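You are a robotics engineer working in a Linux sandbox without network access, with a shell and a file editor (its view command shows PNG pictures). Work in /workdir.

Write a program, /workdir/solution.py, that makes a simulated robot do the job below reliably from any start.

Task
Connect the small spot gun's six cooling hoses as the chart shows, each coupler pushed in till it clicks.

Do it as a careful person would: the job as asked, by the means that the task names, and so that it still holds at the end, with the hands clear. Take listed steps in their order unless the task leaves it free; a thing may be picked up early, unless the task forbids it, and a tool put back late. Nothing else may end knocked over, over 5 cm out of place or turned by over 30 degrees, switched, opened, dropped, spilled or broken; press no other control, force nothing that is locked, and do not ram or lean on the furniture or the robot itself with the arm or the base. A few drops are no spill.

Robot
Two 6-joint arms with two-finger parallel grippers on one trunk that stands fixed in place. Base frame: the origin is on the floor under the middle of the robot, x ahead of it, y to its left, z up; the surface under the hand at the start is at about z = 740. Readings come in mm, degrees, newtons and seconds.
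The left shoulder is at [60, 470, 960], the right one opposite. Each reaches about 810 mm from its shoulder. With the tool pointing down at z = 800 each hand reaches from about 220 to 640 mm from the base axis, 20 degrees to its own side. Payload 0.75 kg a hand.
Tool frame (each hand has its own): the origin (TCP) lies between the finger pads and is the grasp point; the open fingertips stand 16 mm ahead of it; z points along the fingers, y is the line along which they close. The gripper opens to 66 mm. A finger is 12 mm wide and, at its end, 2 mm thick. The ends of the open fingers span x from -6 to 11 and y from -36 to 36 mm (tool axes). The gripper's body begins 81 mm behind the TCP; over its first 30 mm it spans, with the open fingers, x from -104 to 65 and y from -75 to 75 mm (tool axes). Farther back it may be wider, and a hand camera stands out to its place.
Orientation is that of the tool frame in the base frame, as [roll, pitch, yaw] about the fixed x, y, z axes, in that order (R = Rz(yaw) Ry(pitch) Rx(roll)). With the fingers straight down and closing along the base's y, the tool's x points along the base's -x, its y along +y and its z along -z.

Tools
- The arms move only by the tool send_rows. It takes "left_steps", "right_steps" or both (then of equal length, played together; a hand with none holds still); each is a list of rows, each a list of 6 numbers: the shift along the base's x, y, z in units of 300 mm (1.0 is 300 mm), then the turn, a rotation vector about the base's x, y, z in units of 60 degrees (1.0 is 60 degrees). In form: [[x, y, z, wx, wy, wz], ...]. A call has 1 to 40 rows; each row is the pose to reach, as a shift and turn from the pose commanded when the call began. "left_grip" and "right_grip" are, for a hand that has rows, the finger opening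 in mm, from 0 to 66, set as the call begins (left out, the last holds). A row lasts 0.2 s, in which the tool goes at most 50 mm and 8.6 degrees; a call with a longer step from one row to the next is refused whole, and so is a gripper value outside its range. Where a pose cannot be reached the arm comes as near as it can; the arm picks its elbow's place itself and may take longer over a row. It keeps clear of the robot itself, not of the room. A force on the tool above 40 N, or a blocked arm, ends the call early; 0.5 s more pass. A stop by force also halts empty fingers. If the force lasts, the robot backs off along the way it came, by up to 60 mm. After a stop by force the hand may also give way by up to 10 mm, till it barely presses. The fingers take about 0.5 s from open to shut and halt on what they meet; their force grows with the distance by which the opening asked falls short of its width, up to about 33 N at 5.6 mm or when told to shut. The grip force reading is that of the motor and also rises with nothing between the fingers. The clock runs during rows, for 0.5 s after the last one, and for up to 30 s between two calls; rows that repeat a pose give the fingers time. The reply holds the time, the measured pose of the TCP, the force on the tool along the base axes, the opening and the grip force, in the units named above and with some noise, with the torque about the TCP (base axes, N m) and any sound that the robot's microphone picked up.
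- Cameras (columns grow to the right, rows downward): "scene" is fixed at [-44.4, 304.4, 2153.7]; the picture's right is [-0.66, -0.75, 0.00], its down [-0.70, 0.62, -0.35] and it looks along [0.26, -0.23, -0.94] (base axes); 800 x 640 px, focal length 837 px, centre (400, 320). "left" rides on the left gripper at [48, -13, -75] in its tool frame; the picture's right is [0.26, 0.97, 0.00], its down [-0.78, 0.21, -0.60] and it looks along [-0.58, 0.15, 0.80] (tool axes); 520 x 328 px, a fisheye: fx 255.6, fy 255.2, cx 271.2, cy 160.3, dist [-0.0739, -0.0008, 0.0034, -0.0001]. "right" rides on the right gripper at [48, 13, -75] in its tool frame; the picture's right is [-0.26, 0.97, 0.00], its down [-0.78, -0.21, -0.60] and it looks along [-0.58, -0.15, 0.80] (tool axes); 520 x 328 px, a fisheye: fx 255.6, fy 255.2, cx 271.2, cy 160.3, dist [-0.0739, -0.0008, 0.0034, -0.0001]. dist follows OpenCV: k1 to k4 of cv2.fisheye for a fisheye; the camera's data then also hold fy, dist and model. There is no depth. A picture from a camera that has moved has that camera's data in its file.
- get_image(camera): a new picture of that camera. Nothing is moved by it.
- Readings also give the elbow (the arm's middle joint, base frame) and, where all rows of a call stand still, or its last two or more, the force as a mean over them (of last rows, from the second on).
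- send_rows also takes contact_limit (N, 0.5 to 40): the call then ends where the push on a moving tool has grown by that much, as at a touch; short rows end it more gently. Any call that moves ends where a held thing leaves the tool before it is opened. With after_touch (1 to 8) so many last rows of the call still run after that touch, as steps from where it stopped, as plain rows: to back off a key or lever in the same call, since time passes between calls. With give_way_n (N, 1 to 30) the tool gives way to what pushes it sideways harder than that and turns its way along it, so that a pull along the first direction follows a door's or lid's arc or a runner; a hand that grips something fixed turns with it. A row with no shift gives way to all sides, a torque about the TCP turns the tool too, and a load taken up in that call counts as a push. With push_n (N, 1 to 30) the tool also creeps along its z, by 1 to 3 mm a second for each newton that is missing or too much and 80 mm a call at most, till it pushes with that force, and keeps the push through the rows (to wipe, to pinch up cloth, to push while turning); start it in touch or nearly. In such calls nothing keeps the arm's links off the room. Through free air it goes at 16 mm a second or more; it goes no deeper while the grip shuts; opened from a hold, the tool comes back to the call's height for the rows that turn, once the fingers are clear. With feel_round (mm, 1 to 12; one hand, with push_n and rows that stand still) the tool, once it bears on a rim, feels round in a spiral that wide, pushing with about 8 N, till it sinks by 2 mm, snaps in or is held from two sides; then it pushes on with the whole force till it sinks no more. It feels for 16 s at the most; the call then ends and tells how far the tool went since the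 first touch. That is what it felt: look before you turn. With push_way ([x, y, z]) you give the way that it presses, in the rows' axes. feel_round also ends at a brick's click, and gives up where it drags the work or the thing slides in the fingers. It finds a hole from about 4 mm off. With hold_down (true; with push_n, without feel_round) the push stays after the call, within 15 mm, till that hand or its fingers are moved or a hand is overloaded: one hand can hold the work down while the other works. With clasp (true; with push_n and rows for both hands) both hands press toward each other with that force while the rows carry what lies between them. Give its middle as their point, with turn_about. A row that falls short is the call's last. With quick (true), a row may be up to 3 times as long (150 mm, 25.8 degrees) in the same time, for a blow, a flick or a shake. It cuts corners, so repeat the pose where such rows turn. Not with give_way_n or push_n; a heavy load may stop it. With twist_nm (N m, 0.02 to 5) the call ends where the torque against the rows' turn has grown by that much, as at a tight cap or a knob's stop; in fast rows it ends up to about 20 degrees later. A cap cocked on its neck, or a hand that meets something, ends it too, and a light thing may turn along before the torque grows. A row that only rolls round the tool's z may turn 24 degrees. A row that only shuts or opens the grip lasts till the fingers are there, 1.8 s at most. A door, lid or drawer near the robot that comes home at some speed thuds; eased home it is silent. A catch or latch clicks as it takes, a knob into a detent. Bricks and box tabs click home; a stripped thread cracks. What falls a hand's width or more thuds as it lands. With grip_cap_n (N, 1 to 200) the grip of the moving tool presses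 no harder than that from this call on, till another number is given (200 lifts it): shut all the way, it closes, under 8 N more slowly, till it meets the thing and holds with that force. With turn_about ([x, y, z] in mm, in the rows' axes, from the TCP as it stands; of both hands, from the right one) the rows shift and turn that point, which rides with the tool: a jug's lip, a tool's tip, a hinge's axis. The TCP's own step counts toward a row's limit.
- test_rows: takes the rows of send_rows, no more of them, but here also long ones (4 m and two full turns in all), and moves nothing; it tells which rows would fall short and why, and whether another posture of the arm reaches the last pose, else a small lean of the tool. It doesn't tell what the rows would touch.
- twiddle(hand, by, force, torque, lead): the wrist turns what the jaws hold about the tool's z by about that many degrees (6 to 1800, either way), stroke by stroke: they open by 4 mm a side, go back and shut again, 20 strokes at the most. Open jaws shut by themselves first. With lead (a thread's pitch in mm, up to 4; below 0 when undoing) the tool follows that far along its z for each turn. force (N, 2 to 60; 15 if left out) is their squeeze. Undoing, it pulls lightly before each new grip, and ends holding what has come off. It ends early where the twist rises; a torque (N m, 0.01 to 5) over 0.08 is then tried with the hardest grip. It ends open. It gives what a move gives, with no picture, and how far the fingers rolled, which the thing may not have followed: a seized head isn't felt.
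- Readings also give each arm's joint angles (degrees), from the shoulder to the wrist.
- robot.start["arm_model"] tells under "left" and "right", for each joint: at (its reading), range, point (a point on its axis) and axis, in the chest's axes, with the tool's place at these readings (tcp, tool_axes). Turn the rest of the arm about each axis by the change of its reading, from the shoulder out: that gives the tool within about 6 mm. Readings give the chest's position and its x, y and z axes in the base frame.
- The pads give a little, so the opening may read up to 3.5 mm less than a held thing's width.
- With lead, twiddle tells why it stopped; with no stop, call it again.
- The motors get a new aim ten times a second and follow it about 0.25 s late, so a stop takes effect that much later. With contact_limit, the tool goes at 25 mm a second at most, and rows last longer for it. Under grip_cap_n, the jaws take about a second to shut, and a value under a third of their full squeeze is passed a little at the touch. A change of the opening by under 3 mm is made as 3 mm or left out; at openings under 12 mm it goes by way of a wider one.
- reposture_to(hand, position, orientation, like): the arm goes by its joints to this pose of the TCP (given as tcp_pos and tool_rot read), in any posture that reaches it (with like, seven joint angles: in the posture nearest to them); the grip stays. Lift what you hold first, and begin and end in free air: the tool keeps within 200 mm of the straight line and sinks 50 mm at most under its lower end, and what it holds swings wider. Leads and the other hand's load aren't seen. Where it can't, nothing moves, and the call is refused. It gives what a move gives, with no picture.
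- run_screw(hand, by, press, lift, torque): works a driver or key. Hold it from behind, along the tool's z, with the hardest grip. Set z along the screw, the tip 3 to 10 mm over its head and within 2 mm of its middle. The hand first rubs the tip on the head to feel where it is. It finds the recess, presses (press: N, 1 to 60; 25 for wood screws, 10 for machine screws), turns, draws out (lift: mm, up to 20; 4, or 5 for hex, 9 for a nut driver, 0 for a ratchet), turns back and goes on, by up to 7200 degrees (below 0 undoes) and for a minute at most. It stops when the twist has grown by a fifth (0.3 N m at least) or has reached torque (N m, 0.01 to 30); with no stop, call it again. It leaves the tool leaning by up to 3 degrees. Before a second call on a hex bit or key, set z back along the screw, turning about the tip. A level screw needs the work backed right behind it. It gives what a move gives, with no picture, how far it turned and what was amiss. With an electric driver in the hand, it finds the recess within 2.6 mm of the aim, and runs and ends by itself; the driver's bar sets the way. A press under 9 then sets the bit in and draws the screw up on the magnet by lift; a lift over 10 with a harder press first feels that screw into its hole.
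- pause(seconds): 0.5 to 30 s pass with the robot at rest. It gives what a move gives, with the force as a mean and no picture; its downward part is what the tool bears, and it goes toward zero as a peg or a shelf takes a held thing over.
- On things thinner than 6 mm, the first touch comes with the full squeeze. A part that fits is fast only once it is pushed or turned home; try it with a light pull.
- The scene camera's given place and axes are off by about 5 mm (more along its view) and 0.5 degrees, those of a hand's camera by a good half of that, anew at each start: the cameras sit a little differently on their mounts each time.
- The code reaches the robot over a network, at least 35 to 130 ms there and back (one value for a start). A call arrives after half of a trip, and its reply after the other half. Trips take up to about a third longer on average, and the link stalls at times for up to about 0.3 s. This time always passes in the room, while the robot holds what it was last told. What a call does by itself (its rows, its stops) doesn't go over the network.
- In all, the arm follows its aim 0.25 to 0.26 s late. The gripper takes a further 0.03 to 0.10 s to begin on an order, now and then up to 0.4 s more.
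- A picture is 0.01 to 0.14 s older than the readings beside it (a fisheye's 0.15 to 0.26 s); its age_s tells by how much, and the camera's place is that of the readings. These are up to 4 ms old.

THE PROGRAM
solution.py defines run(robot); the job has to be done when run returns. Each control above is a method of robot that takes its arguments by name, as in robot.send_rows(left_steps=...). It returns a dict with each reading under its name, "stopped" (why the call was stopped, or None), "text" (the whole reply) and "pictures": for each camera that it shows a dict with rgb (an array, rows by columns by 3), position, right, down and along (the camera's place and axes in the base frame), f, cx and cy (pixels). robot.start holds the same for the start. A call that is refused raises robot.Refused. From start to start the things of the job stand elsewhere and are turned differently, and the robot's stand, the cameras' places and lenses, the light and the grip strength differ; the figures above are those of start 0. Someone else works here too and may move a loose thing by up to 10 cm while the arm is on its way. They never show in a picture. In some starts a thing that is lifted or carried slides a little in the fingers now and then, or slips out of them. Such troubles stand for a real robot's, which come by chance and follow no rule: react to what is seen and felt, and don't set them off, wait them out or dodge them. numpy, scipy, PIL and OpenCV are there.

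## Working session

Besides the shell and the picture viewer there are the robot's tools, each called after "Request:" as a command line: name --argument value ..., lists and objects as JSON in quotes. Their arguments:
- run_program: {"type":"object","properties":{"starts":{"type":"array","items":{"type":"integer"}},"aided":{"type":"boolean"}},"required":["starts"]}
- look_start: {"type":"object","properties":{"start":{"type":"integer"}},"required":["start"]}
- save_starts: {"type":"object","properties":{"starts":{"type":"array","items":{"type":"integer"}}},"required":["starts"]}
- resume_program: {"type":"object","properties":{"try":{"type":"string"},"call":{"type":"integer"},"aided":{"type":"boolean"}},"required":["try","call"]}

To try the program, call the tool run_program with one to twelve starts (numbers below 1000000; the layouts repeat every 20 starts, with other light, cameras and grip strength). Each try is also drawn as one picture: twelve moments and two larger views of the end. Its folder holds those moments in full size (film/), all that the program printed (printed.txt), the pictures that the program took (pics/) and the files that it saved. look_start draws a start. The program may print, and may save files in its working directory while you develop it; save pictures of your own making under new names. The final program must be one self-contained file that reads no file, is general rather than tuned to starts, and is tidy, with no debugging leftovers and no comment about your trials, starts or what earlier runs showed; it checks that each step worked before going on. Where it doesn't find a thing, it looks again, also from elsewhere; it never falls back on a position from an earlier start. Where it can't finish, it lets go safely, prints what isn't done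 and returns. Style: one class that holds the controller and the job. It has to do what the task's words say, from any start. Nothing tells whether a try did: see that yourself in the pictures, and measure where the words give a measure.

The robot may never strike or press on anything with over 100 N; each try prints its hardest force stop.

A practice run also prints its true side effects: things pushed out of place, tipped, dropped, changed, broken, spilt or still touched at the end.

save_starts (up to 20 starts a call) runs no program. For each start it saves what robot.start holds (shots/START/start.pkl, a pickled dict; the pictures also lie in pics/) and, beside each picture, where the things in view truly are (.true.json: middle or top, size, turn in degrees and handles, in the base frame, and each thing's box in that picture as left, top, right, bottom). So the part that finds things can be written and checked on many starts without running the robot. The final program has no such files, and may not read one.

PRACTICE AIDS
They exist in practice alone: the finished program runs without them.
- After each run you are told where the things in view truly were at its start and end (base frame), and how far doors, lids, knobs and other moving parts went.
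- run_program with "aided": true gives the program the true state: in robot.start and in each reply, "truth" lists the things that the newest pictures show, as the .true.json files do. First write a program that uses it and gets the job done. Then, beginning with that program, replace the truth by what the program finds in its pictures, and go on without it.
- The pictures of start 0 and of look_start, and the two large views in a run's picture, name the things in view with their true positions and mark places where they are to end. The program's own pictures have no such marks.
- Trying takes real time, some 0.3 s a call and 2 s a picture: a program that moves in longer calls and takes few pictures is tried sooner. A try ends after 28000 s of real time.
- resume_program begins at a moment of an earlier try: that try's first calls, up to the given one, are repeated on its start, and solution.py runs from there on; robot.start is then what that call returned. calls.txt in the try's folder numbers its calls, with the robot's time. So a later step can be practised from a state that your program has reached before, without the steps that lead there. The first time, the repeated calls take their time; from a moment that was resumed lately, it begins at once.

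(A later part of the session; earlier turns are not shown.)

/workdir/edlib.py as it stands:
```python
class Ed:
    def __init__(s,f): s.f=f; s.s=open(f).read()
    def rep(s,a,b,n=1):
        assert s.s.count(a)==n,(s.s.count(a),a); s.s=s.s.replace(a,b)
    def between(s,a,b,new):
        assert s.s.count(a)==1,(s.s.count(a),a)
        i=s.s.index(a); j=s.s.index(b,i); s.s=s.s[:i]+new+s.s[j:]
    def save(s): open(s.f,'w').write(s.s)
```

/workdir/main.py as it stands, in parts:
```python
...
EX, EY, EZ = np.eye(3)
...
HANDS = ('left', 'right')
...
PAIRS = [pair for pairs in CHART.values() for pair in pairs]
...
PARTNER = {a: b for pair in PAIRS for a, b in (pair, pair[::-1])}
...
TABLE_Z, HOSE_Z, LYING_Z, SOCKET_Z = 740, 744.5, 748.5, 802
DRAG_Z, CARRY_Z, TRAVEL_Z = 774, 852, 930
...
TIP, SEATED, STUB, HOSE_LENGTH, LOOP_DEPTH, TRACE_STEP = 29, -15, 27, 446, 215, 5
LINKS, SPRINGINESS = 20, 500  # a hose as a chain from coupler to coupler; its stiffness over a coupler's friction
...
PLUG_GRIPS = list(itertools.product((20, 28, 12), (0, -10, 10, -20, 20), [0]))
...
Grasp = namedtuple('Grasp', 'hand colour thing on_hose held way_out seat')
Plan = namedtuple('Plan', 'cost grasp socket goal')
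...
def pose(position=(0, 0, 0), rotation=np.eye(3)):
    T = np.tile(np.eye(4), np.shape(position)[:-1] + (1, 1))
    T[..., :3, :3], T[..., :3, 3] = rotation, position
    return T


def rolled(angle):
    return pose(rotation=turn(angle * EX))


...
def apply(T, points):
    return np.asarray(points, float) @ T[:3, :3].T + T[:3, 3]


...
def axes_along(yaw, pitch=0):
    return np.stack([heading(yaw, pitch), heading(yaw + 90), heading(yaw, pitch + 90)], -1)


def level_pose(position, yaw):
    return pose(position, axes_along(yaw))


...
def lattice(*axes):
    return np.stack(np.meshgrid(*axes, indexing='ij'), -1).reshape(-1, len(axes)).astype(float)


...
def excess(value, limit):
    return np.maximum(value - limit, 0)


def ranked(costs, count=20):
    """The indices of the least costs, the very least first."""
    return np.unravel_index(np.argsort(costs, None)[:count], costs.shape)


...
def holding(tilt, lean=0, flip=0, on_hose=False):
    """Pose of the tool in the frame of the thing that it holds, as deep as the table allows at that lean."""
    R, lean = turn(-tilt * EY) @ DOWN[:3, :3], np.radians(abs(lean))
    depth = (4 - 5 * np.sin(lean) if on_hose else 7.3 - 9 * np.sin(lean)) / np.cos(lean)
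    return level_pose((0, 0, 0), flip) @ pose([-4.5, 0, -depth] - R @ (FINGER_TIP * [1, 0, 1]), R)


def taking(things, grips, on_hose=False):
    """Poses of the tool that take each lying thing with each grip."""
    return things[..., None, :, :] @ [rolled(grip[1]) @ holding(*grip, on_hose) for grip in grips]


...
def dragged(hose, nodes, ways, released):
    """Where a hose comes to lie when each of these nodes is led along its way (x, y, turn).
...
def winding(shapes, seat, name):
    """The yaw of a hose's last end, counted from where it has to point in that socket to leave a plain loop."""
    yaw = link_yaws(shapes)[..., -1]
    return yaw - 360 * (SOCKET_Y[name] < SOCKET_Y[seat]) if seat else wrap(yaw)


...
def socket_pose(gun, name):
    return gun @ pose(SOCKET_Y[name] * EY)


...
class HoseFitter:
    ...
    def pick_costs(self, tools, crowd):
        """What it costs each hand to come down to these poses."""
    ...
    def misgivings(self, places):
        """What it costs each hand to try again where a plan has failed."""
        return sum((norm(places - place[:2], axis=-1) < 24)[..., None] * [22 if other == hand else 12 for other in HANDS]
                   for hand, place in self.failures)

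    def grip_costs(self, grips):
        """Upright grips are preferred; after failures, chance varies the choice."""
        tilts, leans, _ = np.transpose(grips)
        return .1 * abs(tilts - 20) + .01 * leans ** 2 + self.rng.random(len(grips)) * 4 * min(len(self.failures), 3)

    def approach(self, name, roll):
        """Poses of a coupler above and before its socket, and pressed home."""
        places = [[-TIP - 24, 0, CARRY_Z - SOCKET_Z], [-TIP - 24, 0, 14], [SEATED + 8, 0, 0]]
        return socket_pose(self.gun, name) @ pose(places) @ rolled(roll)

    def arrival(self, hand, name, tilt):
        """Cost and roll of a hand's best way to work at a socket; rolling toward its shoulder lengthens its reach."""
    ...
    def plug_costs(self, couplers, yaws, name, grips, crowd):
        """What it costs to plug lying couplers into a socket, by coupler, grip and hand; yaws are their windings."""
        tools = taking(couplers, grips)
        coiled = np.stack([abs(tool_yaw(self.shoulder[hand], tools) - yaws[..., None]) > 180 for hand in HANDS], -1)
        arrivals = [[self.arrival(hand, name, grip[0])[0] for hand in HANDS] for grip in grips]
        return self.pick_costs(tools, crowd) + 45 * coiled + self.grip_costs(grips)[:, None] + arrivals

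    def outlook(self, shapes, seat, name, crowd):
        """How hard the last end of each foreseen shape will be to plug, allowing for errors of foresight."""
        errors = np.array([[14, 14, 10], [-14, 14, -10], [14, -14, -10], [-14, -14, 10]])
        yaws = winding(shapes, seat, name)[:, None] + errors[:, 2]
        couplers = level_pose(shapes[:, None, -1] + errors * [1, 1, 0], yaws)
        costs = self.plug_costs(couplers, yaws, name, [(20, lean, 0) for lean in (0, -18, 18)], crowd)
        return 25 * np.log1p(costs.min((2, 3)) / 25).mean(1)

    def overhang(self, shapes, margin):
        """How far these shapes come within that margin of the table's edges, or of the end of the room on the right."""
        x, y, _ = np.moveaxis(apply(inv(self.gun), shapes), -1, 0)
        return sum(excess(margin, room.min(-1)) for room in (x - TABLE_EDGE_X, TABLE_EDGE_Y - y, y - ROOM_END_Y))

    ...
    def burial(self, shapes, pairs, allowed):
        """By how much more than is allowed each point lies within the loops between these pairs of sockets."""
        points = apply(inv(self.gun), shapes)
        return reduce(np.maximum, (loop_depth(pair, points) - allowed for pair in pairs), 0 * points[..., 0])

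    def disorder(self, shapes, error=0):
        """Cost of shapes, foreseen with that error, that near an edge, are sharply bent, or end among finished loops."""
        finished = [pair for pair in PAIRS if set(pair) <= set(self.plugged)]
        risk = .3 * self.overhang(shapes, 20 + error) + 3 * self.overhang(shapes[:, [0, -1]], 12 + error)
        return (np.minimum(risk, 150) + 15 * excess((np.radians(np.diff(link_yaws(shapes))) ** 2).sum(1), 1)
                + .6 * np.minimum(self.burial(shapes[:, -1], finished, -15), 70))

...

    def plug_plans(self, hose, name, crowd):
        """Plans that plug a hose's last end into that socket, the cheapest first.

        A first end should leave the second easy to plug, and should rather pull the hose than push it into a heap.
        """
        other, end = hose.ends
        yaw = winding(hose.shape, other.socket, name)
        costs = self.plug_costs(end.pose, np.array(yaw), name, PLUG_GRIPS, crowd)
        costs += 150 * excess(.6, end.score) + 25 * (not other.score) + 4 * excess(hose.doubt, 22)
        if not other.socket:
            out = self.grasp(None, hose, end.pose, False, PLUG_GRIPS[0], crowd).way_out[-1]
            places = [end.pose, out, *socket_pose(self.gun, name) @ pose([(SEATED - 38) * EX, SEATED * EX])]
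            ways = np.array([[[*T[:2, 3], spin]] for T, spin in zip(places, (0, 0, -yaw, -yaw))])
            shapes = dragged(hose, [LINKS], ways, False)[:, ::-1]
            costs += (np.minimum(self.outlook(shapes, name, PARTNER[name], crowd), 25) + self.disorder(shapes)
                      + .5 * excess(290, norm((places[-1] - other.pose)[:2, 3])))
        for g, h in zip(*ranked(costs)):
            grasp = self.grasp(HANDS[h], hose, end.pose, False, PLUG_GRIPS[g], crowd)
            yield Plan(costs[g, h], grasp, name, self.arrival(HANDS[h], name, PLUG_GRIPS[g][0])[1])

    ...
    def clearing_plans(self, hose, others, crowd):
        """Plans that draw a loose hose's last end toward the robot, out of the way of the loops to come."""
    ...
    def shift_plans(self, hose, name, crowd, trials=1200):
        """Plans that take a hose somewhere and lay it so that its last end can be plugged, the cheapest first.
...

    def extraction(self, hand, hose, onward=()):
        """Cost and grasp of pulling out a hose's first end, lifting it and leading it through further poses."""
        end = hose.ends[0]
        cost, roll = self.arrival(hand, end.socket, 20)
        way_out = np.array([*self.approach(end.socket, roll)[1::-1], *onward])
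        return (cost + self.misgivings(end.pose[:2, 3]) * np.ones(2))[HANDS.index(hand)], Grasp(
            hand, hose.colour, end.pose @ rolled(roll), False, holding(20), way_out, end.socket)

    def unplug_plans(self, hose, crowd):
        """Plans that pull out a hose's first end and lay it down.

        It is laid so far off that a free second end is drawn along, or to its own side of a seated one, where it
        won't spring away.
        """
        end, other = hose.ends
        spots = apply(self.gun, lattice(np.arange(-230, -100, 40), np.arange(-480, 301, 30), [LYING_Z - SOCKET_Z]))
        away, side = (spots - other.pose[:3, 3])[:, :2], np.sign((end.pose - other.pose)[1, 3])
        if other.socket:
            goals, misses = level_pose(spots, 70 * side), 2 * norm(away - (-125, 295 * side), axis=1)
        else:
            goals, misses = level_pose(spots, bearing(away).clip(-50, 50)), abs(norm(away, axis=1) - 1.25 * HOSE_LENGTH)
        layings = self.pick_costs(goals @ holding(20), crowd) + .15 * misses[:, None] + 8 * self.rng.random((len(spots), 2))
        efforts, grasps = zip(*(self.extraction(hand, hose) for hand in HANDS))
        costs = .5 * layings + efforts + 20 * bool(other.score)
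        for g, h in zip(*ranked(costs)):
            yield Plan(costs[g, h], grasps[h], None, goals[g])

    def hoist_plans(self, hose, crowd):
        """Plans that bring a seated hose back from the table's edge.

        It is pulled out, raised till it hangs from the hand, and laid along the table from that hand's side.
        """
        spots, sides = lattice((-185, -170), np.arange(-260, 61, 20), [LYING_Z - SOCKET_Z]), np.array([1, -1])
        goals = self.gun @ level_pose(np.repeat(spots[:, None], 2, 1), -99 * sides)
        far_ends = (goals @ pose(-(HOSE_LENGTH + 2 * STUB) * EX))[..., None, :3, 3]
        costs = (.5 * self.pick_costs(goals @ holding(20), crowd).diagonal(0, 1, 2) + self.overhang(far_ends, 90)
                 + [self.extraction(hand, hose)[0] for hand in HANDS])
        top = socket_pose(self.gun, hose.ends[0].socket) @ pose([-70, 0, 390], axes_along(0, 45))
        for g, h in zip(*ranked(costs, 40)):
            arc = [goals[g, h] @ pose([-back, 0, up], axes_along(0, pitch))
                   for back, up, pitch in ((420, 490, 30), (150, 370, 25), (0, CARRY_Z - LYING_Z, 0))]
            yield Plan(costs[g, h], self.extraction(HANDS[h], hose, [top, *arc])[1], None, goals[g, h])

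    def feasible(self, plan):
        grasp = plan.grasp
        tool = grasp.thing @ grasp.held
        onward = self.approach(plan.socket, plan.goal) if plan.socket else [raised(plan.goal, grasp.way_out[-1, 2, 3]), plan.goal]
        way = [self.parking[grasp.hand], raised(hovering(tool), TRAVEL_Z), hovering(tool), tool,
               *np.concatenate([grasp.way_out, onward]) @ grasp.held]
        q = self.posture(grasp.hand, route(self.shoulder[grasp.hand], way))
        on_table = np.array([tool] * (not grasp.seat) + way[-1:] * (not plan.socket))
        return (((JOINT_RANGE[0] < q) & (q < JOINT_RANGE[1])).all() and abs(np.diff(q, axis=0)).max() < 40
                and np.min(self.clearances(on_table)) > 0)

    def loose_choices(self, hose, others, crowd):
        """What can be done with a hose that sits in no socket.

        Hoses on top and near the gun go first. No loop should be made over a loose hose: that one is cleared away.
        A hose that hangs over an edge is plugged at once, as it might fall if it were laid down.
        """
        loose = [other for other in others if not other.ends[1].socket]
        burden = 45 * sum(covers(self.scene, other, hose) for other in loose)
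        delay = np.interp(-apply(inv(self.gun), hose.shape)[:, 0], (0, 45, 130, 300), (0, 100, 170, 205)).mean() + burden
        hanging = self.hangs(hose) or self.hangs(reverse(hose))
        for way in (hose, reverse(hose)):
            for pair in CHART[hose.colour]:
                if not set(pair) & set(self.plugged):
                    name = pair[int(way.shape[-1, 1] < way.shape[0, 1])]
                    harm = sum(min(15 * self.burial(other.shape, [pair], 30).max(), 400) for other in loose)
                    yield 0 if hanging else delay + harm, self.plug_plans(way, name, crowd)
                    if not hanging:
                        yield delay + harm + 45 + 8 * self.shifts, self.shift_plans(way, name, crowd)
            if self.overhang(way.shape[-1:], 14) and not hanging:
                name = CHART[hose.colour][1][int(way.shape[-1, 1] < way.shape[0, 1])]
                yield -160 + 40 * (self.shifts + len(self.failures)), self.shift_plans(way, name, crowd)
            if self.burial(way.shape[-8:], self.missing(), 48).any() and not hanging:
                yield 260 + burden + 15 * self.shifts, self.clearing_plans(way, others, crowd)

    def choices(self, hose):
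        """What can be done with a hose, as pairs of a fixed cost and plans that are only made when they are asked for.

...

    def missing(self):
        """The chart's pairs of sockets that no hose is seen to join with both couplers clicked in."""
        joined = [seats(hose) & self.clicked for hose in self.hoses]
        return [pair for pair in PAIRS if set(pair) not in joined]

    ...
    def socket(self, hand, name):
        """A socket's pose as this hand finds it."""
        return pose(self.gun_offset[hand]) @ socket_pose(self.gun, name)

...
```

View /workdir/v/m.png

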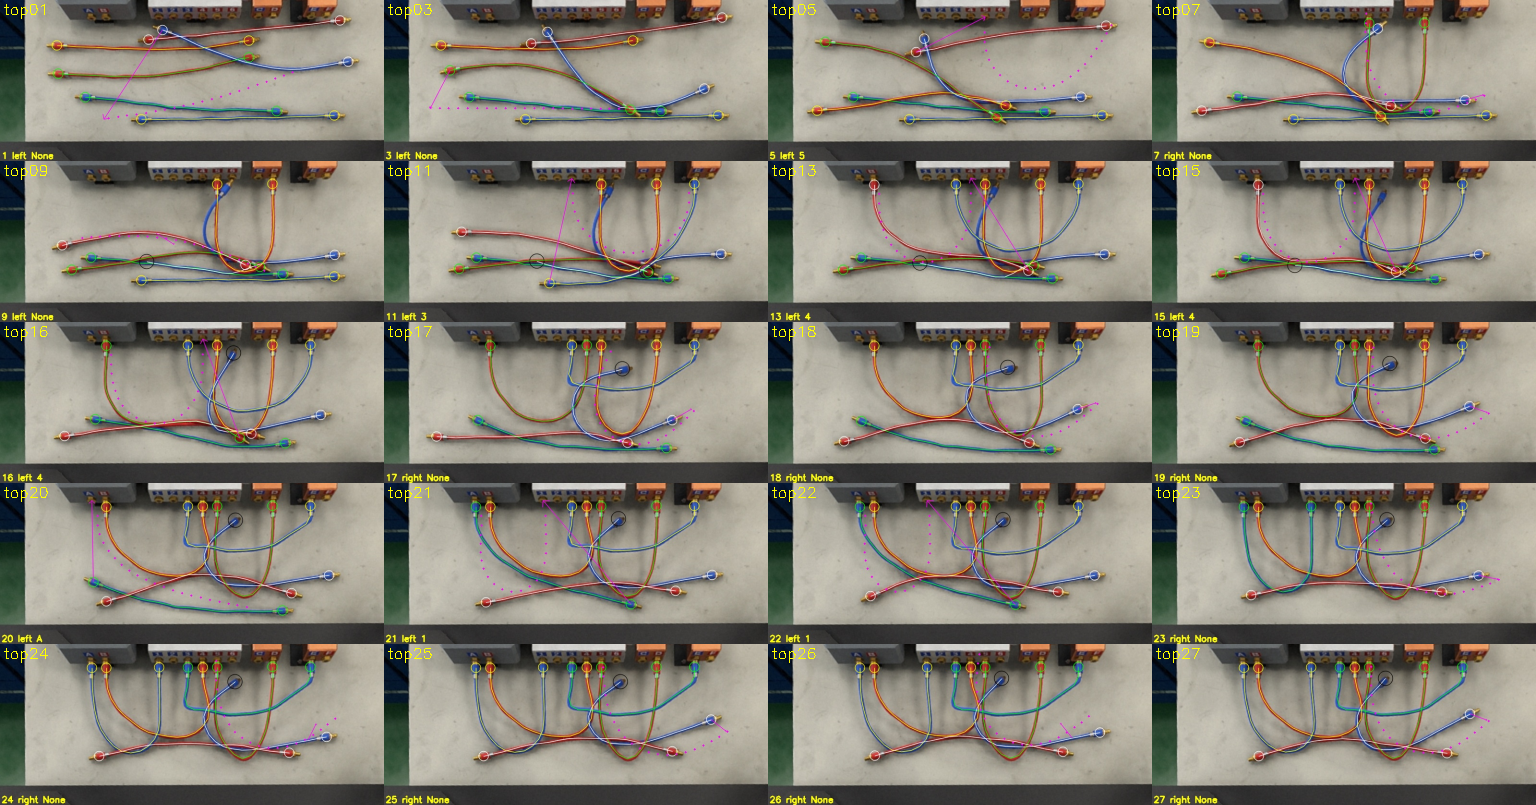

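```bash
cd /workdir && awk '/^== 10 /{exit} {print}' runs/036_start130/dbg.txt | grep -v '^   at\|^   tip\|^   press' | cut -c1-190 | head -150
```

```text
gun [486. 183. 802.] 0.25 0.6469983
left fingers [-1.  -2.3  1.6] 1.0
left socket [-4.6 -5.1  4.2] [-3.6  0.5  0. ] 107.0
right fingers [-3.5 -2.9  2.4] 0.9
right socket [-1.5 -5.9 -6.4] [ 0.7  1.4 -3.7] 124.0
  blue [-61, -44, -42, -42] [[((256, -268), 0.9), ((246, 235), 0.86), 7], [((267, -118), 0.85), ((304, 382), 0.85), 7], [((396, -304), 0.87), ((478, 180), 0.78), 7]]
  red [-27, -15, -11, -10] [[((438, 454), 0.91), ((451, -44), 0.86), 14], [((364, 452), 0.93), ((406, -45), 0.65), 9], [((454, 216), 0.83), ((504, -282), 0.82), 28]]
    option 260 clear [478. 180.] 84 left blue (478,180) yaw 70 end tilt 0 lean -35 flip -> ~ (245,332) yaw 97
    option 260 clear [ 396. -304.] 99 right blue (396,-304) yaw -81 end tilt 20 lean 0 -> ~ (248,-328) yaw -102
    option 305 clear [451. -44.] 65 left red (451,-44) yaw -81 end tilt 20 lean 24 -> ~ (247,-13) yaw -101
    option 305 clear [438. 454.] 97 left red (438,454) yaw 88 end tilt 20 lean 0 flip -> ~ (265,482) yaw 100
    option 305 clear [406. -45.] 46 left red (406,-45) yaw -81 end tilt 20 lean 0 -> ~ (277,-28) yaw -95
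    option 305 clear [364. 452.] 64 left red (364,452) yaw 87 end tilt 20 lean 0 -> ~ (265,422) yaw 98
    option 305 clear [ 504. -282.] 98 right red (504,-282) yaw -84 end tilt 20 lean 0 flip -> ~ (268,-328) yaw -99
    option 305 clear [454. 216.] 117 left red (454,216) yaw 96 end tilt 0 lean -24 flip -> ~ (245,317) yaw 102
== 1 t=46 real=67 344 left blue (478,180) yaw 70 end tilt 0 lean -35 flip -> ~ (245,332) yaw 97
  aside 4.0 0.97
  hover: reg [-12.2  -8.1   4.9] 0.97 fit [-12.4  -7.2   4.3] [-0.   2.9  2.6] clear 0.8
  near: fit [-12.9  -6.2   1.8] [-0.   3.9  2.5] 0.77
  width 0.0 25.5
  FAILED
  blue [-56, -37, -37, -36] [[((256, -268), 0.9), ((246, 235), 0.86), 7], [((267, -118), 0.86), ((304, 382), 0.86), 7], [((388, -304), 0.88), ((496, 165), 0.0), 11]]
  red [-45, -34, -28, -28] [[((438, 454), 0.91), ((451, -44), 0.87), 13], [((364, 451), 0.93), ((406, -45), 0.63), 10], [((510, -278), 0.81), ((444, 220), 0.78), 24]]
    option 260 clearing_plans none
    option 260 clear [ 388. -304.] 113 right blue (388,-304) yaw -85 end tilt 20 lean -12 -> ~ (248,-328) yaw -103
    option 305 clear [451. -44.] 69 right red (451,-44) yaw -81 end tilt 0 lean 24 -> ~ (297,-13) yaw -98
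    option 305 clear [438. 454.] 98 left red (438,454) yaw 88 end tilt 20 lean 0 flip -> ~ (275,482) yaw 99
    option 305 clear [406. -45.] 47 right red (406,-45) yaw -80 end tilt 0 lean 0 flip -> ~ (277,-28) yaw -95
    option 305 clear [364. 451.] 65 left red (364,451) yaw 87 end tilt 20 lean 0 -> ~ (265,482) yaw 98
    option 305 clear [444. 220.] 133 left red (444,220) yaw 96 end tilt 0 lean -24 flip -> ~ (245,317) yaw 102
    option 305 clear [ 510. -278.] 96 right red (510,-278) yaw -79 end tilt 20 lean 0 flip -> ~ (268,-328) yaw -99
== 2 t=81 real=143 352 right red (406,-45) yaw -80 end tilt 0 lean 0 flip -> ~ (277,-28) yaw -95
  aside -6.8 0.93
  hover: reg [-4.  10.2 -3.9] 0.93 fit [-1.8  6.5 -3.7] [-0.   1.2  1. ] clear 0.74
  near: fit [ 0.4  5.9 -2.4] [-0.   1.2  1. ] 0.75
   room 10 [1.  0.2 0. ] 6.3
   room -10 [1.  0.2 0. ] 6.7
   room 0 [1.  0.2 0. ] 6.3
  width 15.8 32.7
  blue [-56, -38, -37, -36] [[((256, -268), 0.9), ((246, 235), 0.86), 10], [((266, -119), 0.82), ((304, 381), 0.87), 11], [((325, -231), 0.88), ((472, 178), 0.72), 12]]
  red [-46, -30, -29, -27] [[((438, 454), 0.91), ((451, -44), 0.89), 13], [((373, 431), 0.91), ((270, -39), 0.94), 12], [((510, -278), 0.8), ((444, 220), 0.79), 24]]
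    option 275 clearing_plans none
    option 320 clear [451. -44.] 70 right red (451,-44) yaw -81 end tilt 0 lean 12 flip -> ~ (247,-13) yaw -101
    option 320 clear [438. 454.] 96 left red (438,454) yaw 88 end tilt 20 lean 0 flip -> ~ (275,482) yaw 99
    option 320 clear [270. -39.] 61 right red (270,-39) yaw -123 end tilt 0 lean 0 flip -> ~ (247,-58) yaw -97
    option 320 clear [373. 431.] 7 left red (373,431) yaw 102 end tilt 20 lean 12 flip -> ~ (275,482) yaw 90
    option 320 clear [444. 220.] 130 left red (444,220) yaw 96 end tilt 0 lean -24 flip -> ~ (245,317) yaw 102
    option 320 clear [ 510. -278.] 95 right red (510,-278) yaw -79 end tilt 20 lean 12 flip -> ~ (268,-328) yaw -99
== 3 t=128 real=270 327 left red (373,431) yaw 102 end tilt 20 lean 12 flip -> ~ (275,482) yaw 90
  aside 25.4 0.86
  aside -0.5 0.85
  hover: reg [7.4 9.8 3.3] 0.85 fit [ 7.2  9.6 -5.1] [-0.  -0.1  0.3] clear 0.85
  near: fit [ 4.9  8.6 -5.9] [-0.   0.2 -0.3] 0.82
  width 15.6 32.8
  blue [-43, -24, -24, -24] [[((256, -268), 0.9), ((246, 235), 0.86), 8], [((266, -119), 0.87), ((304, 381), 0.86), 13], [((315, -212), 0.91), ((469, 167), 0.0), 19]]
  red [-45, -29, -28, -25] [[((438, 454), 0.92), ((451, -45), 0.89), 13], [((268, 474), 0.93), ((282, -16), 0.91), 12], [((510, -278), 0.79), ((444, 220), 0.81), 25]]
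    option 290 clear [469. 167.] 131 left blue (469,167) yaw 6 end tilt 20 lean 0 -> ~ (256,287) yaw 93
    option 335 clear [451. -45.] 67 left red (451,-45) yaw -81 end tilt 20 lean 24 -> ~ (257,2) yaw -101
    option 335 clear [438. 454.] 108 left red (438,454) yaw 88 end tilt 20 lean 0 flip -> ~ (295,482) yaw 98
    option 335 clear [444. 220.] 138 left red (444,220) yaw 97 end tilt 0 lean -24 flip -> ~ (256,137) yaw 106
    option 335 clear [ 510. -278.] 92 right red (510,-278) yaw -80 end tilt 20 lean 0 flip -> ~ (268,-328) yaw -99
== 4 t=164 real=332 402 left red (451,-45) yaw -81 end tilt 20 lean 24 -> ~ (257,2) yaw -101
  aside 10.0 0.82
  aside -0.9 0.9
  hover: reg [ -1.8 -15.8  -1.3] 0.9 fit [-6.6 -7.4  4.3] [ 0.  -6.2 -0.5] clear 0.87
  near: fit [-5.9 -5.6  6.5] [-0.  -6.3  0. ] 0.84
  width 15.6 33.3
  blue [-42, -24, -23, -23] [[((256, -268), 0.9), ((246, 235), 0.86), 12], [((266, -119), 0.87), ((304, 381), 0.86), 17], [((304, -213), 0.88), ((456, 196), 0.7), 19]]
  red [-50, -42, -39, -37] [[((268, 474), 0.94), ((282, -16), 0.9), 11], [((251, 8), 0.95), ((447, 454), 0.9), 13], [((489, -278), 0.86), ((421, 218), 0.68), 15]]
    option 93 plug_ [421. 218.] 16 left red (421,218) yaw 100 end tilt 12 lean -10 -> 5 -8
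    option 93 plug_ [421. 218.] 20 left red (421,218) yaw 100 end tilt 12 lean -10 -> 6 -16
    option 93 plug_plans none
    option 93 plug_plans none
== 5 t=201 real=409 109 left red (421,218) yaw 100 end tilt 12 lean -10 -> 5 -8
  aside -4.7 0.77
  hover: reg [-3.9 -7.7  2.6] 0.77 fit [-5.3 -6.3 -6.8] [-0.   0.3  0. ] clear 0.73
  near: fit [-5.5 -4.6 -4.8] [-0.   0.9 -0. ] 0.77
  width 15.6 32.4
  sight: slip [1.  0.8 0. ] [-0.  -0.4 -0.6] 0.51 socket [-5.3 -3.   6.1] [-0.5 -0.5 -0.3] 111 tip [-26.6   6.7   3.1]
  sight: slip [1.4 0.6 0.1] [-0.  -0.7 -0.7] 0.52 socket [-5.5 -2.3  5.6] [ 0.  -0.   0.3] 119 tip [-13.8  -0.9   0. ]
   !! 240.1 left ['stopped in row 2 (left hand): the force on the tool passed its limit at 40 N (the rea']
   !! 241.3 left ['stopped in row 3 (left hand): the force on the tool passed its limit at 40 N (the rea']
   !! 243.4 left ['stopped in row 3 (left hand): the force on the tool passed its limit at 40 N (the rea']
  blue [-40, -29, -22, -22] [[((256, -268), 0.91), ((246, 235), 0.87), 11], [((266, -119), 0.87), ((304, 381), 0.87), 18], [((296, -213), 0.9), ((480, 18), 0.59), 20]]
  red [-73, -59, -53, -52] [[((446, 454), 0.92), ((254, 8), 0.94), 11], [((268, 474), 0.93), ((282, -20), 0.87), 11], ['5', ((501, -294), 0.91), 10]]
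    option -100 plug_ [ 501. -294.] 7 right red (501,-294) yaw -39 end tilt 12 lean 10 -> D 0
== 6 t=253 real=542 -93 right red (501,-294) yaw -39 end tilt 12 lean 10 -> D 0
  aside 3.7 0.91
  hover: reg [-1.8  3.1 -3.1] 0.91 fit [-3.6  5.1 -6.4] [-0.  -1.8 -0.1] clear 0.86
  near: fit [-2.5  4.8 -4.9] [ 0.  -1.6 -0.2] 0.85
  width 15.6 33.0
  sight: slip [ 0.7  0.1 -3.7] [ 0.  -1.2 -1.1] 0.73 socket [-2.   2.6 -2. ] [0.6 0.6 0.2] 96 tip [-23.8  -5.9   4.1]
  sight: slip [ 0.7 -0.  -4.1] [-0.  -1.6 -1.1] 0.74 socket [-1.4  2.8 -1.8] [0.  0.1 0.3] 96 tip [-14.   -0.2  -0.5]
   !! 288.8 right ['stopped in row 2 (right hand): the force on the tool passed its limit at 40 N (the re']
  blue [-35, -28, -17, -17] [[((256, -268), 0.9), ((246, 235), 0.86), 10], [((266, -118), 0.86), ((304, 382), 0.87), 21], [((295, -213), 0.88), ((482, 14), 0.67), 29]]
  red [-75, -60, -56, -53] [[((446, 454), 0.93), ((254, 8), 0.96), 11], ['5', 'D', 10], [((268, 474), 0.93), ((280, -18), 0.81), 10]]
    option 152 plug_plans none
    option 152 plug_ [ 295. -213.] 136 right blue (295,-213) yaw -90 end tilt 20 lean 0 -> E 0
    option 197 shift [482.  14.] 21 left blue (392,100) yaw -18 hose tilt 0 lean 0 flip -> ~ (329,145) yaw 10
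    option 197 shift [ 295. -213.] 3 right blue (295,-213) yaw -90 end tilt 20 lean 0 -> ~ (309,-260) yaw -80
== 7 t=298 real=637 200 right blue (295,-213) yaw -90 end tilt 20 lean 0 -> ~ (309,-260) yaw -80
  aside -4.2 0.92
  hover: reg [-5.2 -2.1 -4. ] 0.92 fit [-4.7  4.3 -2.4] [-0.  -2.4 -0.6] clear 0.85
  near: fit [-3.1  5.2 -1.4] [ 0.  -2.6 -1.1] 0.82
  width 15.6 32.7
  blue [8, 23, 26, 26] [[((256, -268), 0.91), ((246, 235), 0.87), 8], [((262, -134), 0.86), ((304, 366), 0.88), 17], [((312, -268), 0.89), ((296, 222), 0.0), 22]]
  red [-76, -61, -60, -58] [['5', 'D', 12], [((273, 416), 0.94), ((281, -72), 0.81), 10], [((460, 436), 0.92), ((286, -28), 0.74), 11]]
    option 135 plug_plans none
    option 135 plug_plans none
    option 188 shift [286. -28.] 22 left red (416,268) yaw -105 hose tilt 20 lean 12 flip -> ~ (359,196) yaw -143
    option 188 shift [460. 436.] 12 left red (409,244) yaw 75 hose tilt 0 lean -12 flip -> ~ (342,206) yaw 123
== 8 t=333 real=718 201 left red (409,244) yaw 75 hose tilt 0 lean -12 flip -> ~ (342,206) yaw 123
  aside 13.8 0.92
  aside 0.1 0.92
  hover: reg [ 1.3 -5.1 -1.1] 0.92 fit [ 2.5 -5.4 -2.7] [-0.  -0.  -1.4] clear 1.0
  near: fit [ 1.6 -5.2 -4.8] [ 0.   0.  -1.2] 1.0
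   !! 355.0 left ['stopped in row 1 (left hand): the force on the tool passed its limit at 53 N (the rea']
  width 6.7 13.6
  blue [4, 21, 23, 23] [[((256, -268), 0.9), ((246, 235), 0.86), 8], [((262, -134), 0.86), ((304, 366), 0.89), 17], [((312, -268), 0.89), ((294, 221), 0.0), 22]]
  red [-79, -65, -62, -58] [['5', 'D', 11], [((274, 416), 0.94), ((281, -74), 0.85), 11], [((336, 442), 0.93), ((286, -36), 0.68), 11]]
    option 169 plug_plans none
    option 169 plug_ [336. 442.] 227 left red (336,442) yaw 104 end tilt 28 lean 0 -> 6 0
    option 189 plug_plans none
    option 189 plug_ [274. 416.] 141 left red (274,416) yaw 97 end tilt 28 lean 0 -> 6 0
    option 230 shift [286. -36.] 10 left red (347,99) yaw -110 hose tilt 20 lean 12 -> ~ (328,-54) yaw -53
    option 230 shift [336. 442.] 6 left red (370,196) yaw 84 hose tilt 20 lean 0 flip -> ~ (340,150) yaw 55
== 9 t=369 real=796 236 left red (370,196) yaw 84 hose tilt 20 lean 0 flip -> ~ (340,150) yaw 55
  aside 6.4 0.92
  hover: reg [ 6.5 -6.1 -2.9] 0.92 fit [ 6.9 -6.2 -3.7] [ 0.  -0.   0.7] clear 1.0
  near: fit [ 5.4 -6.1 -3.8] [-0.   0.   0.7] 1.0
  width 6.5 25.6
  blue [4, 11, 20, 23] [[((255, -266), 0.9), ((246, 235), 0.87), 7], [((252, -136), 0.87), ((304, 362), 0.87), 12], [((314, -274), 0.91), ((247, 201), 0.0), 23]]
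  red [-68, -67, -65, -65] [['5', 'D', 13], [((372, 401), 0.95), ((286, -90), 0.79), 10], [((275, 408), 0.92), ((265, -84), 0.73), 15]]
    option 193 plug_ [246. 235.] 18 left blue (246,235) yaw 90 end tilt 20 lean 20 -> 3 0
    option 193 plug_ [ 255. -266.] 18 right blue (255,-266) yaw -81 end tilt 20 lean -10 -> E 0
```

```bash
cd /workdir && grep '^== ' runs/036_start130/dbg.txt | sed -n '17,62p' | cut -c1-150; awk '/^== 25 /{f=1} /^== 27 /{exit} f{print}' runs/036_start130/dbg.txt | cut -c1-190
```

```text
== 17 t=742 real=1633 214 right blue (301,-147) yaw -70 end tilt 20 lean 0 flip -> ~ (329,-197) yaw -53
== 18 t=780 real=1687 221 right blue (329,-204) yaw -66 end tilt 20 lean 0 -> ~ (345,-251) yaw -80
== 19 t=813 real=1735 227 right blue (337,-224) yaw -69 end tilt 20 lean 0 flip -> ~ (320,-270) yaw -74
== 20 t=850 real=1786 247 left blue (298,360) yaw 68 end tilt 12 lean 0 -> A 0
== 21 t=894 real=1860 -95 left blue (240,-40) yaw -103 end tilt 20 lean -10 -> 1 0
== 22 t=946 real=1993 -71 left blue (239,-41) yaw -102 end tilt 12 lean -10 -> 1 0
== 23 t=997 real=2087 210 right blue (316,-248) yaw -80 end tilt 20 lean 0 -> ~ (306,-297) yaw -92
== 24 t=1025 real=2116 220 right blue (306,-200) yaw -80 hose tilt 20 lean 0 -> ~ (349,-221) yaw -72
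== 25 t=1057 real=2160 370 right blue (359,-249) yaw -70 end tilt 20 lean 0 -> ~ (330,-288) yaw -73
== 26 t=1089 real=2212 414 right blue (312,-189) yaw -78 hose tilt 20 lean 0 -> ~ (350,-160) yaw -69
== 27 t=1121 real=2259 316 right blue (374,-225) yaw -63 end tilt 20 lean 0 -> ~ (358,-269) yaw -46
== 28 t=1152 real=2316 447 right blue (317,-164) yaw -72 hose tilt 20 lean 0 flip -> ~ (334,-193) yaw -37
== 29 t=1190 real=2372 482 left blue (470,-2) yaw -38 end tilt 20 lean 24 -> ~ (256,257) yaw 96
== 30 t=1208 real=2395 499 right blue (368,-268) yaw -67 end tilt 20 lean 0 flip -> ~ (366,-317) yaw -74
== 31 t=1244 real=2453 529 left blue (470,4) yaw -34 end tilt 20 lean 35 -> ~ (256,242) yaw 96
== 32 t=1263 real=2479 519 right blue (356,-262) yaw -69 end tilt 0 lean 0 flip -> ~ (372,-313) yaw -61
== 33 t=1296 real=2542 557 right blue (358,-269) yaw -70 end tilt 20 lean 12 -> ~ (312,-283) yaw -74
== 34 t=1330 real=2590 526 right blue (312,-282) yaw -80 end tilt 20 lean -12 -> ~ (362,-257) yaw -86
== 35 t=1363 real=2644 534 right blue (337,-190) yaw -66 hose tilt 20 lean -12 -> ~ (323,-141) yaw -58
== 36 t=1394 real=2701 299 right blue (356,-198) yaw -57 end tilt 20 lean 0 flip -> ~ (316,-170) yaw -42
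== 37 t=1433 real=2750 313 right blue (315,-179) yaw -48 end tilt 20 lean 0 -> ~ (356,-207) yaw -38
== 38 t=1464 real=2799 315 right blue (320,-170) yaw -48 hose tilt 20 lean -12 flip -> ~ (343,-229) yaw -36
== 39 t=1501 real=2845 623 left blue (466,-6) yaw -43 end tilt 20 lean 35 -> ~ (256,242) yaw 96
== 40 t=1522 real=2870 648 left blue (467,-5) yaw -42 end tilt 20 lean 35 -> ~ (256,242) yaw 96
== 41 t=1542 real=2893 672 left blue (467,-4) yaw -40 end tilt 20 lean 24 -> ~ (256,242) yaw 96
== 42 t=1562 real=2915 681 right blue (364,-262) yaw -62 end tilt 20 lean -12 flip -> ~ (320,-297) yaw -81
== 43 t=1597 real=2965 700 left blue (463,1) yaw -39 end tilt 20 lean 35 -> ~ (265,332) yaw 92
== 44 t=1616 real=2992 730 right blue (282,-191) yaw -66 hose tilt 20 lean 0 flip -> ~ (331,-162) yaw -49
== 45 t=1652 real=3042 592 right blue (314,-148) yaw -48 hose tilt 20 lean 12 -> ~ (311,-193) yaw -49
== 46 t=1683 real=3086 501 right blue (297,-153) yaw -62 hose tilt 20 lean 0 flip -> ~ (308,-197) yaw -71
== 47 t=1719 real=3133 737 right blue (308,-209) yaw -65 hose tilt 20 lean 0 -> ~ (340,-185) yaw -36
== 48 t=1750 real=3180 717 right blue (372,-206) yaw -40 end tilt 20 lean 0 -> ~ (377,-252) yaw -19
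== 49 t=1783 real=3239 578 right blue (368,-246) yaw -54 end tilt 20 lean 0 -> ~ (405,-279) yaw -63
== 50 t=1814 real=3287 694 right blue (375,-244) yaw -53 end tilt 20 lean -10 -> C 0
== 51 t=1861 real=3378 -26 right blue (277,29) yaw 71 hose tilt 20 lean 0 -> ~ (258,-96) yaw 155
== 52 t=1900 real=3470 -47 right blue (324,-118) yaw 178 hose tilt 20 lean 12 flip -> ~ (373,-169) yaw -133
== 53 t=1943 real=3591 -56 left blue (396,64) yaw 12 end tilt 20 lean 0 -> 2 0
== 54 t=1962 real=3622 -32 right blue (328,-127) yaw -179 hose tilt 20 lean 0 flip -> ~ (361,-151) yaw -123
== 55 t=1993 real=3691 -19 right blue (284,-106) yaw 138 hose tilt 20 lean 12 flip -> ~ (335,-150) yaw -177
== 56 t=2030 real=3758 -15 left blue (272,27) yaw 47 hose tilt 20 lean 0 flip -> ~ (325,-119) yaw 107
== 57 t=2068 real=3852 -26 right blue (472,-62) yaw 0 end tilt 20 lean 0 -> C~ (378,-297) yaw -50
== 58 t=2105 real=3915 214 left red (295,238) yaw 78 end tilt 28 lean 20 -> 6 0
== 59 t=2134 real=3965 232 right red (250,-248) yaw -90 end tilt 12 lean -10 -> F 0
== 60 t=2185 real=4043 -98 left red (302,168) yaw 83 end tilt 28 lean 0 -> 6 0
== 61 t=2235 real=4148 223 right blue (396,-326) yaw -44 end tilt 20 lean 0 flip -> ~ (347,-344) yaw -37
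== 25 t=1057 real=2160 370 right blue (359,-249) yaw -70 end tilt 20 lean 0 -> ~ (330,-288) yaw -73
  aside 2.0 0.91
  hover: reg [-2.3 -0.1 -2.5] 0.91 fit [-4.9  3.5 -3.9] [-0.  -1.5 -0.9] clear 0.88
  near: fit [-3.1  3.4 -2.9] [ 0.  -1.7 -1.2] 0.84
   at [-0.8 -0.3 -6.8] [0.6, 2.4, 5.0]
   at [ 0.2  0.1 -1.7] [-0.5, 2.1, 6.0]
   at [-0.1 -0.2 -0.2] [-1.3, 0.5, 6.4]
  width 15.6 32.5
  blue [-71, 22, 29, 34] [['A', '1', 11], ['E', '3', 21], [((326, -261), 0.91), ((466, -5), 0.0), 24]]
  red [-89, -67, -42, -17] [['B', '4', 16], ['5', 'D', 19], [((275, -164), 0.92), ((265, 326), 0.91), 18]]
    option 297 clear [466.  -5.] 119 left blue (466,-5) yaw -45 end tilt 20 lean 24 -> ~ (256,272) yaw 94
    option 349 plug_ [466.  -5.] 124 left blue (466,-5) yaw -45 end tilt 12 lean 20 -> 2 0
    option 349 plug_ [ 326. -261.] 239 right blue (326,-261) yaw -80 end tilt 20 lean -10 -> C 0
    option 410 shift [466.  -5.] 66 right blue (307,-165) yaw 103 hose tilt 20 lean 0 -> ~ (296,-292) yaw -173
    option 410 shift [ 326. -261.] 4 right blue (312,-189) yaw -78 hose tilt 20 lean 0 -> ~ (350,-160) yaw -69
== 26 t=1089 real=2212 414 right blue (312,-189) yaw -78 hose tilt 20 lean 0 -> ~ (350,-160) yaw -69
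  aside 1.2 0.88
  hover: reg [-2.7 -2.3 -2.7] 0.88 fit [-3.8 -2.6 -4.1] [ 0.  -0.  -1.3] clear 1.0
  near: fit [-3.  -2.4 -4.7] [-0.  -0.  -1.4] 1.0
   at [ 0.3  0.1 -7.4] [1.1, 2.5, 4.1]
   at [-0.6  0.4 -3.3] [1.1, 5.6, 9.2]
   at [-0.5  0.6 -3.1] [1.9, 7.1, 17.1]
   at [-0.5  0.7 -3.1] [-3.1, 1.7, 21.1]
  width 6.5 24.8
  blue [-72, 20, 31, 35] [['A', '1', 11], ['E', '3', 21], [((374, -225), 0.88), ((467, -5), 0.0), 22]]
  red [-96, -75, -43, -27] [['B', '4', 16], ['5', 'D', 18], [((272, -166), 0.93), ((264, 326), 0.93), 18]]
    option 243 plug_ [467.  -5.] 113 left blue (467,-5) yaw -43 end tilt 12 lean 20 -> 2 0
    option 243 plug_ [ 374. -225.] 210 right blue (374,-225) yaw -63 end tilt 20 lean 0 -> C 0
    option 305 clear [467.  -5.] 141 left blue (467,-5) yaw -43 end tilt 20 lean 24 -> ~ (255,392) yaw 95
    option 305 clearing_plans none
    option 312 shift [467.  -5.] 61 right blue (329,-138) yaw 120 hose tilt 0 lean 0 flip -> ~ (371,-227) yaw -130
    option 312 shift [ 374. -225.] 4 right blue (374,-225) yaw -63 end tilt 20 lean 0 -> ~ (358,-269) yaw -46
```

```bash
cd /workdir && cat > e62.py <<'E'
from edlib import Ed
e=Ed('main.py')
e.between('''    def plug_plans(self, hose, name, crowd):''','''        for g, h in zip(*ranked(costs)):
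            grasp = self.grasp(HANDS[h], hose, end.pose, False, PLUG_GRIPS[g], crowd)''','''    def sequel(self, hose, name, crowd):
        """What it costs later on to begin a loose hose with its last end in that socket.

        That should leave the other end easy to plug, and should rather pull the hose than push it into a heap.
        """
        (other, end), yaw = hose.ends, winding(hose.shape, None, name)
        out = self.grasp(None, hose, end.pose, False, PLUG_GRIPS[0], crowd).way_out[-1]
        places = [end.pose, out, *socket_pose(self.gun, name) @ pose([(SEATED - 38) * EX, SEATED * EX])]
        ways = np.array([[[*T[:2, 3], spin]] for T, spin in zip(places, (0, 0, -yaw, -yaw))])
        shapes = dragged(hose, [LINKS], ways, False)[:, ::-1]
        return (min(self.outlook(shapes, name, PARTNER[name], crowd)[0], 25) + self.disorder(shapes)[0]
                + .5 * excess(290, norm((places[-1] - other.pose)[:2, 3])) + 25 * (not other.score))

    def plug_plans(self, hose, name, crowd):
        """Plans that plug a hose's last end into that socket, the cheapest first."""
        other, end = hose.ends
        costs = self.plug_costs(end.pose, np.array(winding(hose.shape, other.socket, name)), name, PLUG_GRIPS, crowd)
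        costs += 150 * excess(.6, end.score) + 4 * excess(hose.doubt, 22)
''')
e.between('''    def extraction(self, hand, hose, onward=()):''','''    def unplug_plans(''','''    def extraction(self, hand, hose, crowd):
        """Cost and grasp of lifting a hose's first end, out of its socket or off the table."""
        end, h = hose.ends[0], HANDS.index(hand)
        if end.socket:
            cost, roll = self.arrival(hand, end.socket, 20)
            way_out = self.approach(end.socket, roll)[1::-1]
            grasp = Grasp(hand, hose.colour, end.pose @ rolled(roll), False, holding(20), way_out, end.socket)
            return cost + self.misgivings(end.pose[:2, 3])[h], grasp
        costs = self.pick_costs(taking(end.pose, PLUG_GRIPS), crowd)[:, h] + self.grip_costs(PLUG_GRIPS)
        grasp = self.grasp(hand, hose, end.pose, False, PLUG_GRIPS[costs.argmin()], crowd)
        return costs.min() + 150 * excess(.6, end.score), grasp

''')
e.rep('''        efforts, grasps = zip(*(self.extraction(hand, hose) for hand in HANDS))
        costs = .5 * layings''','''        efforts, grasps = zip(*(self.extraction(hand, hose, crowd) for hand in HANDS))
        costs = .5 * layings''')
e.between('''    def hoist_plans(self, hose, crowd):''','''    def feasible(''','''    def hoist_plans(self, hose, crowd):
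        """Plans that bring a hose back from the table's edge or out from under others.

        Its first end is raised till it hangs from the hand, and it is laid along the table from that hand's side.
        """
        spots, sides = lattice((-185, -170), np.arange(-260, 61, 20), [LYING_Z - SOCKET_Z]), np.array([1, -1])
        goals = self.gun @ level_pose(np.repeat(spots[:, None], 2, 1), -99 * sides)
        far_ends = (goals @ pose(-(HOSE_LENGTH + 2 * STUB) * EX))[..., None, :3, 3]
        efforts, grasps = zip(*(self.extraction(hand, hose, crowd) for hand in HANDS))
        costs = .5 * self.pick_costs(goals @ holding(20), crowd).diagonal(0, 1, 2) + self.overhang(far_ends, 90) + efforts
        top = self.gun @ pose([-70, apply(inv(self.gun), hose.shape[0])[1], 390], axes_along(0, 45))
        for g, h in zip(*ranked(costs, 40)):
            arc = [goals[g, h] @ pose([-back, 0, up], axes_along(0, pitch))
                   for back, up, pitch in ((420, 490, 30), (150, 370, 25), (0, CARRY_Z - LYING_Z, 0))]
            grasp = grasps[h]._replace(way_out=np.array([*grasps[h].way_out, top, *arc]))
            yield Plan(costs[g, h], grasp, None, goals[g, h])

''')
e.rep('''        return sum((norm(places - place[:2], axis=-1) < 24)[..., None] * [22 if other == hand else 12 for other in HANDS]
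                   for hand, place in self.failures)
''','''        costs = np.zeros(places.shape[:-1] + (len(HANDS),))
        for hand, place in self.failures:
            costs[norm(places - place[:2], axis=-1) < 24] += [22 if other == hand else 12 for other in HANDS]
        return costs
''')
e.rep('''                    yield 0 if hanging else delay + harm, self.plug_plans(way, name, crowd)
                    if not hanging:
                        yield delay + harm + 45 + 8 * self.shifts, self.shift_plans(way, name, crowd)
''','''                    fixed = self.sequel(way, name, crowd) + (0 if hanging else delay + harm)
                    yield fixed, self.plug_plans(way, name, crowd)
                    if not hanging:
                        yield fixed + 45 + 8 * self.shifts, self.shift_plans(way, name, crowd)
''')
e.rep('''                yield 260 + burden + 15 * self.shifts, self.clearing_plans(way, others, crowd)
''','''                yield 260 + burden + 15 * self.shifts, self.clearing_plans(way, others, crowd)
            if self.burial(way.shape[-1], self.finished(), 60) and not hanging:
                yield 240 + burden + 15 * self.shifts, self.hoist_plans(way, crowd)
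''')
e.rep('''        finished = [pair for pair in PAIRS if set(pair) <= set(self.plugged)]
''','')
e.rep("self.burial(shapes[:, -1], finished, -15)","self.burial(shapes[:, -1], self.finished(), -15)")
e.rep('''    def missing(self):''','''    def finished(self):
        return [pair for pair in PAIRS if set(pair) <= set(self.plugged)]

    def missing(self):''')
e.save()
E
python3 e62.py; cat plan_test.py build.py; python3 plan_test.py 036 130/7 130/17 130/20 130/25 2>&1 | cut -c1-170
```

```text
# plan on saved states: plan_test.py RUN start/cycle ...
from dev2 import *
import time
m=load(debug=True); m._D['stdout']=True
for a in sys.argv[2:]:
    s,c=a.split('/'); st,H,pic=state(sys.argv[1],s,int(c),m); os.chdir('tmp')
    f=m.HoseFitter.__new__(m.HoseFitter); f.__dict__.update(st); f.clicked=set(f.clicked); f.hoses=H; f.reading={'t':0}
    f.picture=lambda cam:dict(pic)
    print(a); t=time.time(); f.survey(); t1=time.time(); p=f.best_plan(); print('  ->',m._desc(p),'%.1f %.1f'%(t1-t,time.time()-t1)); os.chdir('..')
import sys,re,pickle,zlib,base64
# build.py final | build.py CYCLES [FORCED [RUN/start/cycle]]
s=open('/workdir/main.py').read()
if sys.argv[1]=='final':
    s=''.join(l for l in s.splitlines(True) if not l.rstrip().endswith('#D'))
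else:
    R='None'
    if len(sys.argv)>3:
        run,st,c=sys.argv[3].split('/'); d='/workdir/runs/%s_start%s'%(run,st); S=pickle.load(open(d+'/state%02d.pkl'%int(c),'rb'))
        R=repr(base64.b64encode(zlib.compress(pickle.dumps(dict(state=S['state'],hoses=S['hoses'])))).decode()); print('t =',S['t'])
        L=open(d+'/calls.txt').read().splitlines()
        print([l[:70] for l in L if any(abs(float(x)-S['t'])<.6 for x in re.findall(r'\d+\.\d+',l)[:1])])
    s+=open('/workdir/debug_tail.py').read().replace('LIMIT',sys.argv[1]).replace('FORCED',(sys.argv[2:] or ['0'])[0]).replace('RESUMED',R)
open('/workdir/solution.py','w').write(s)
130/7
  blue [-42, -31, -27, -22] [[((256, -266), 0.91), ((246, 234), 0.86), 9], [((266, -118), 0.86), ((304, 380), 0.87), 19], [((296, -212), 0.89), ((480, 16), 0.71), 26]]
  red [-92, -78, -74, -72] [['5', 'D', 10], [((446, 452), 0.92), ((253, 7), 0.95), 11], [((268, 472), 0.92), ((280, -18), 0.8), 12]]
Traceback (most recent call last):
  File "/workdir/plan_test.py", line 9, in <module>
    print(a); t=time.time(); f.survey(); t1=time.time(); p=f.best_plan(); print('  ->',m._desc(p),'%.1f %.1f'%(t1-t,time.time()-t1)); os.chdir('..')
                                                           ~~~~~~~~~~~^^
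  File "main.py", line 1296, in best_plan
    plan = next(filter(self.feasible, plans), None)
  File "main.py", line 1235, in feasible
    way = [self.parking[grasp.hand], raised(hovering(tool), TRAVEL_Z), hovering(tool), tool,
           ^^^^^^^^^^^^
AttributeError: 'HoseFitter' object has no attribute 'parking'
```

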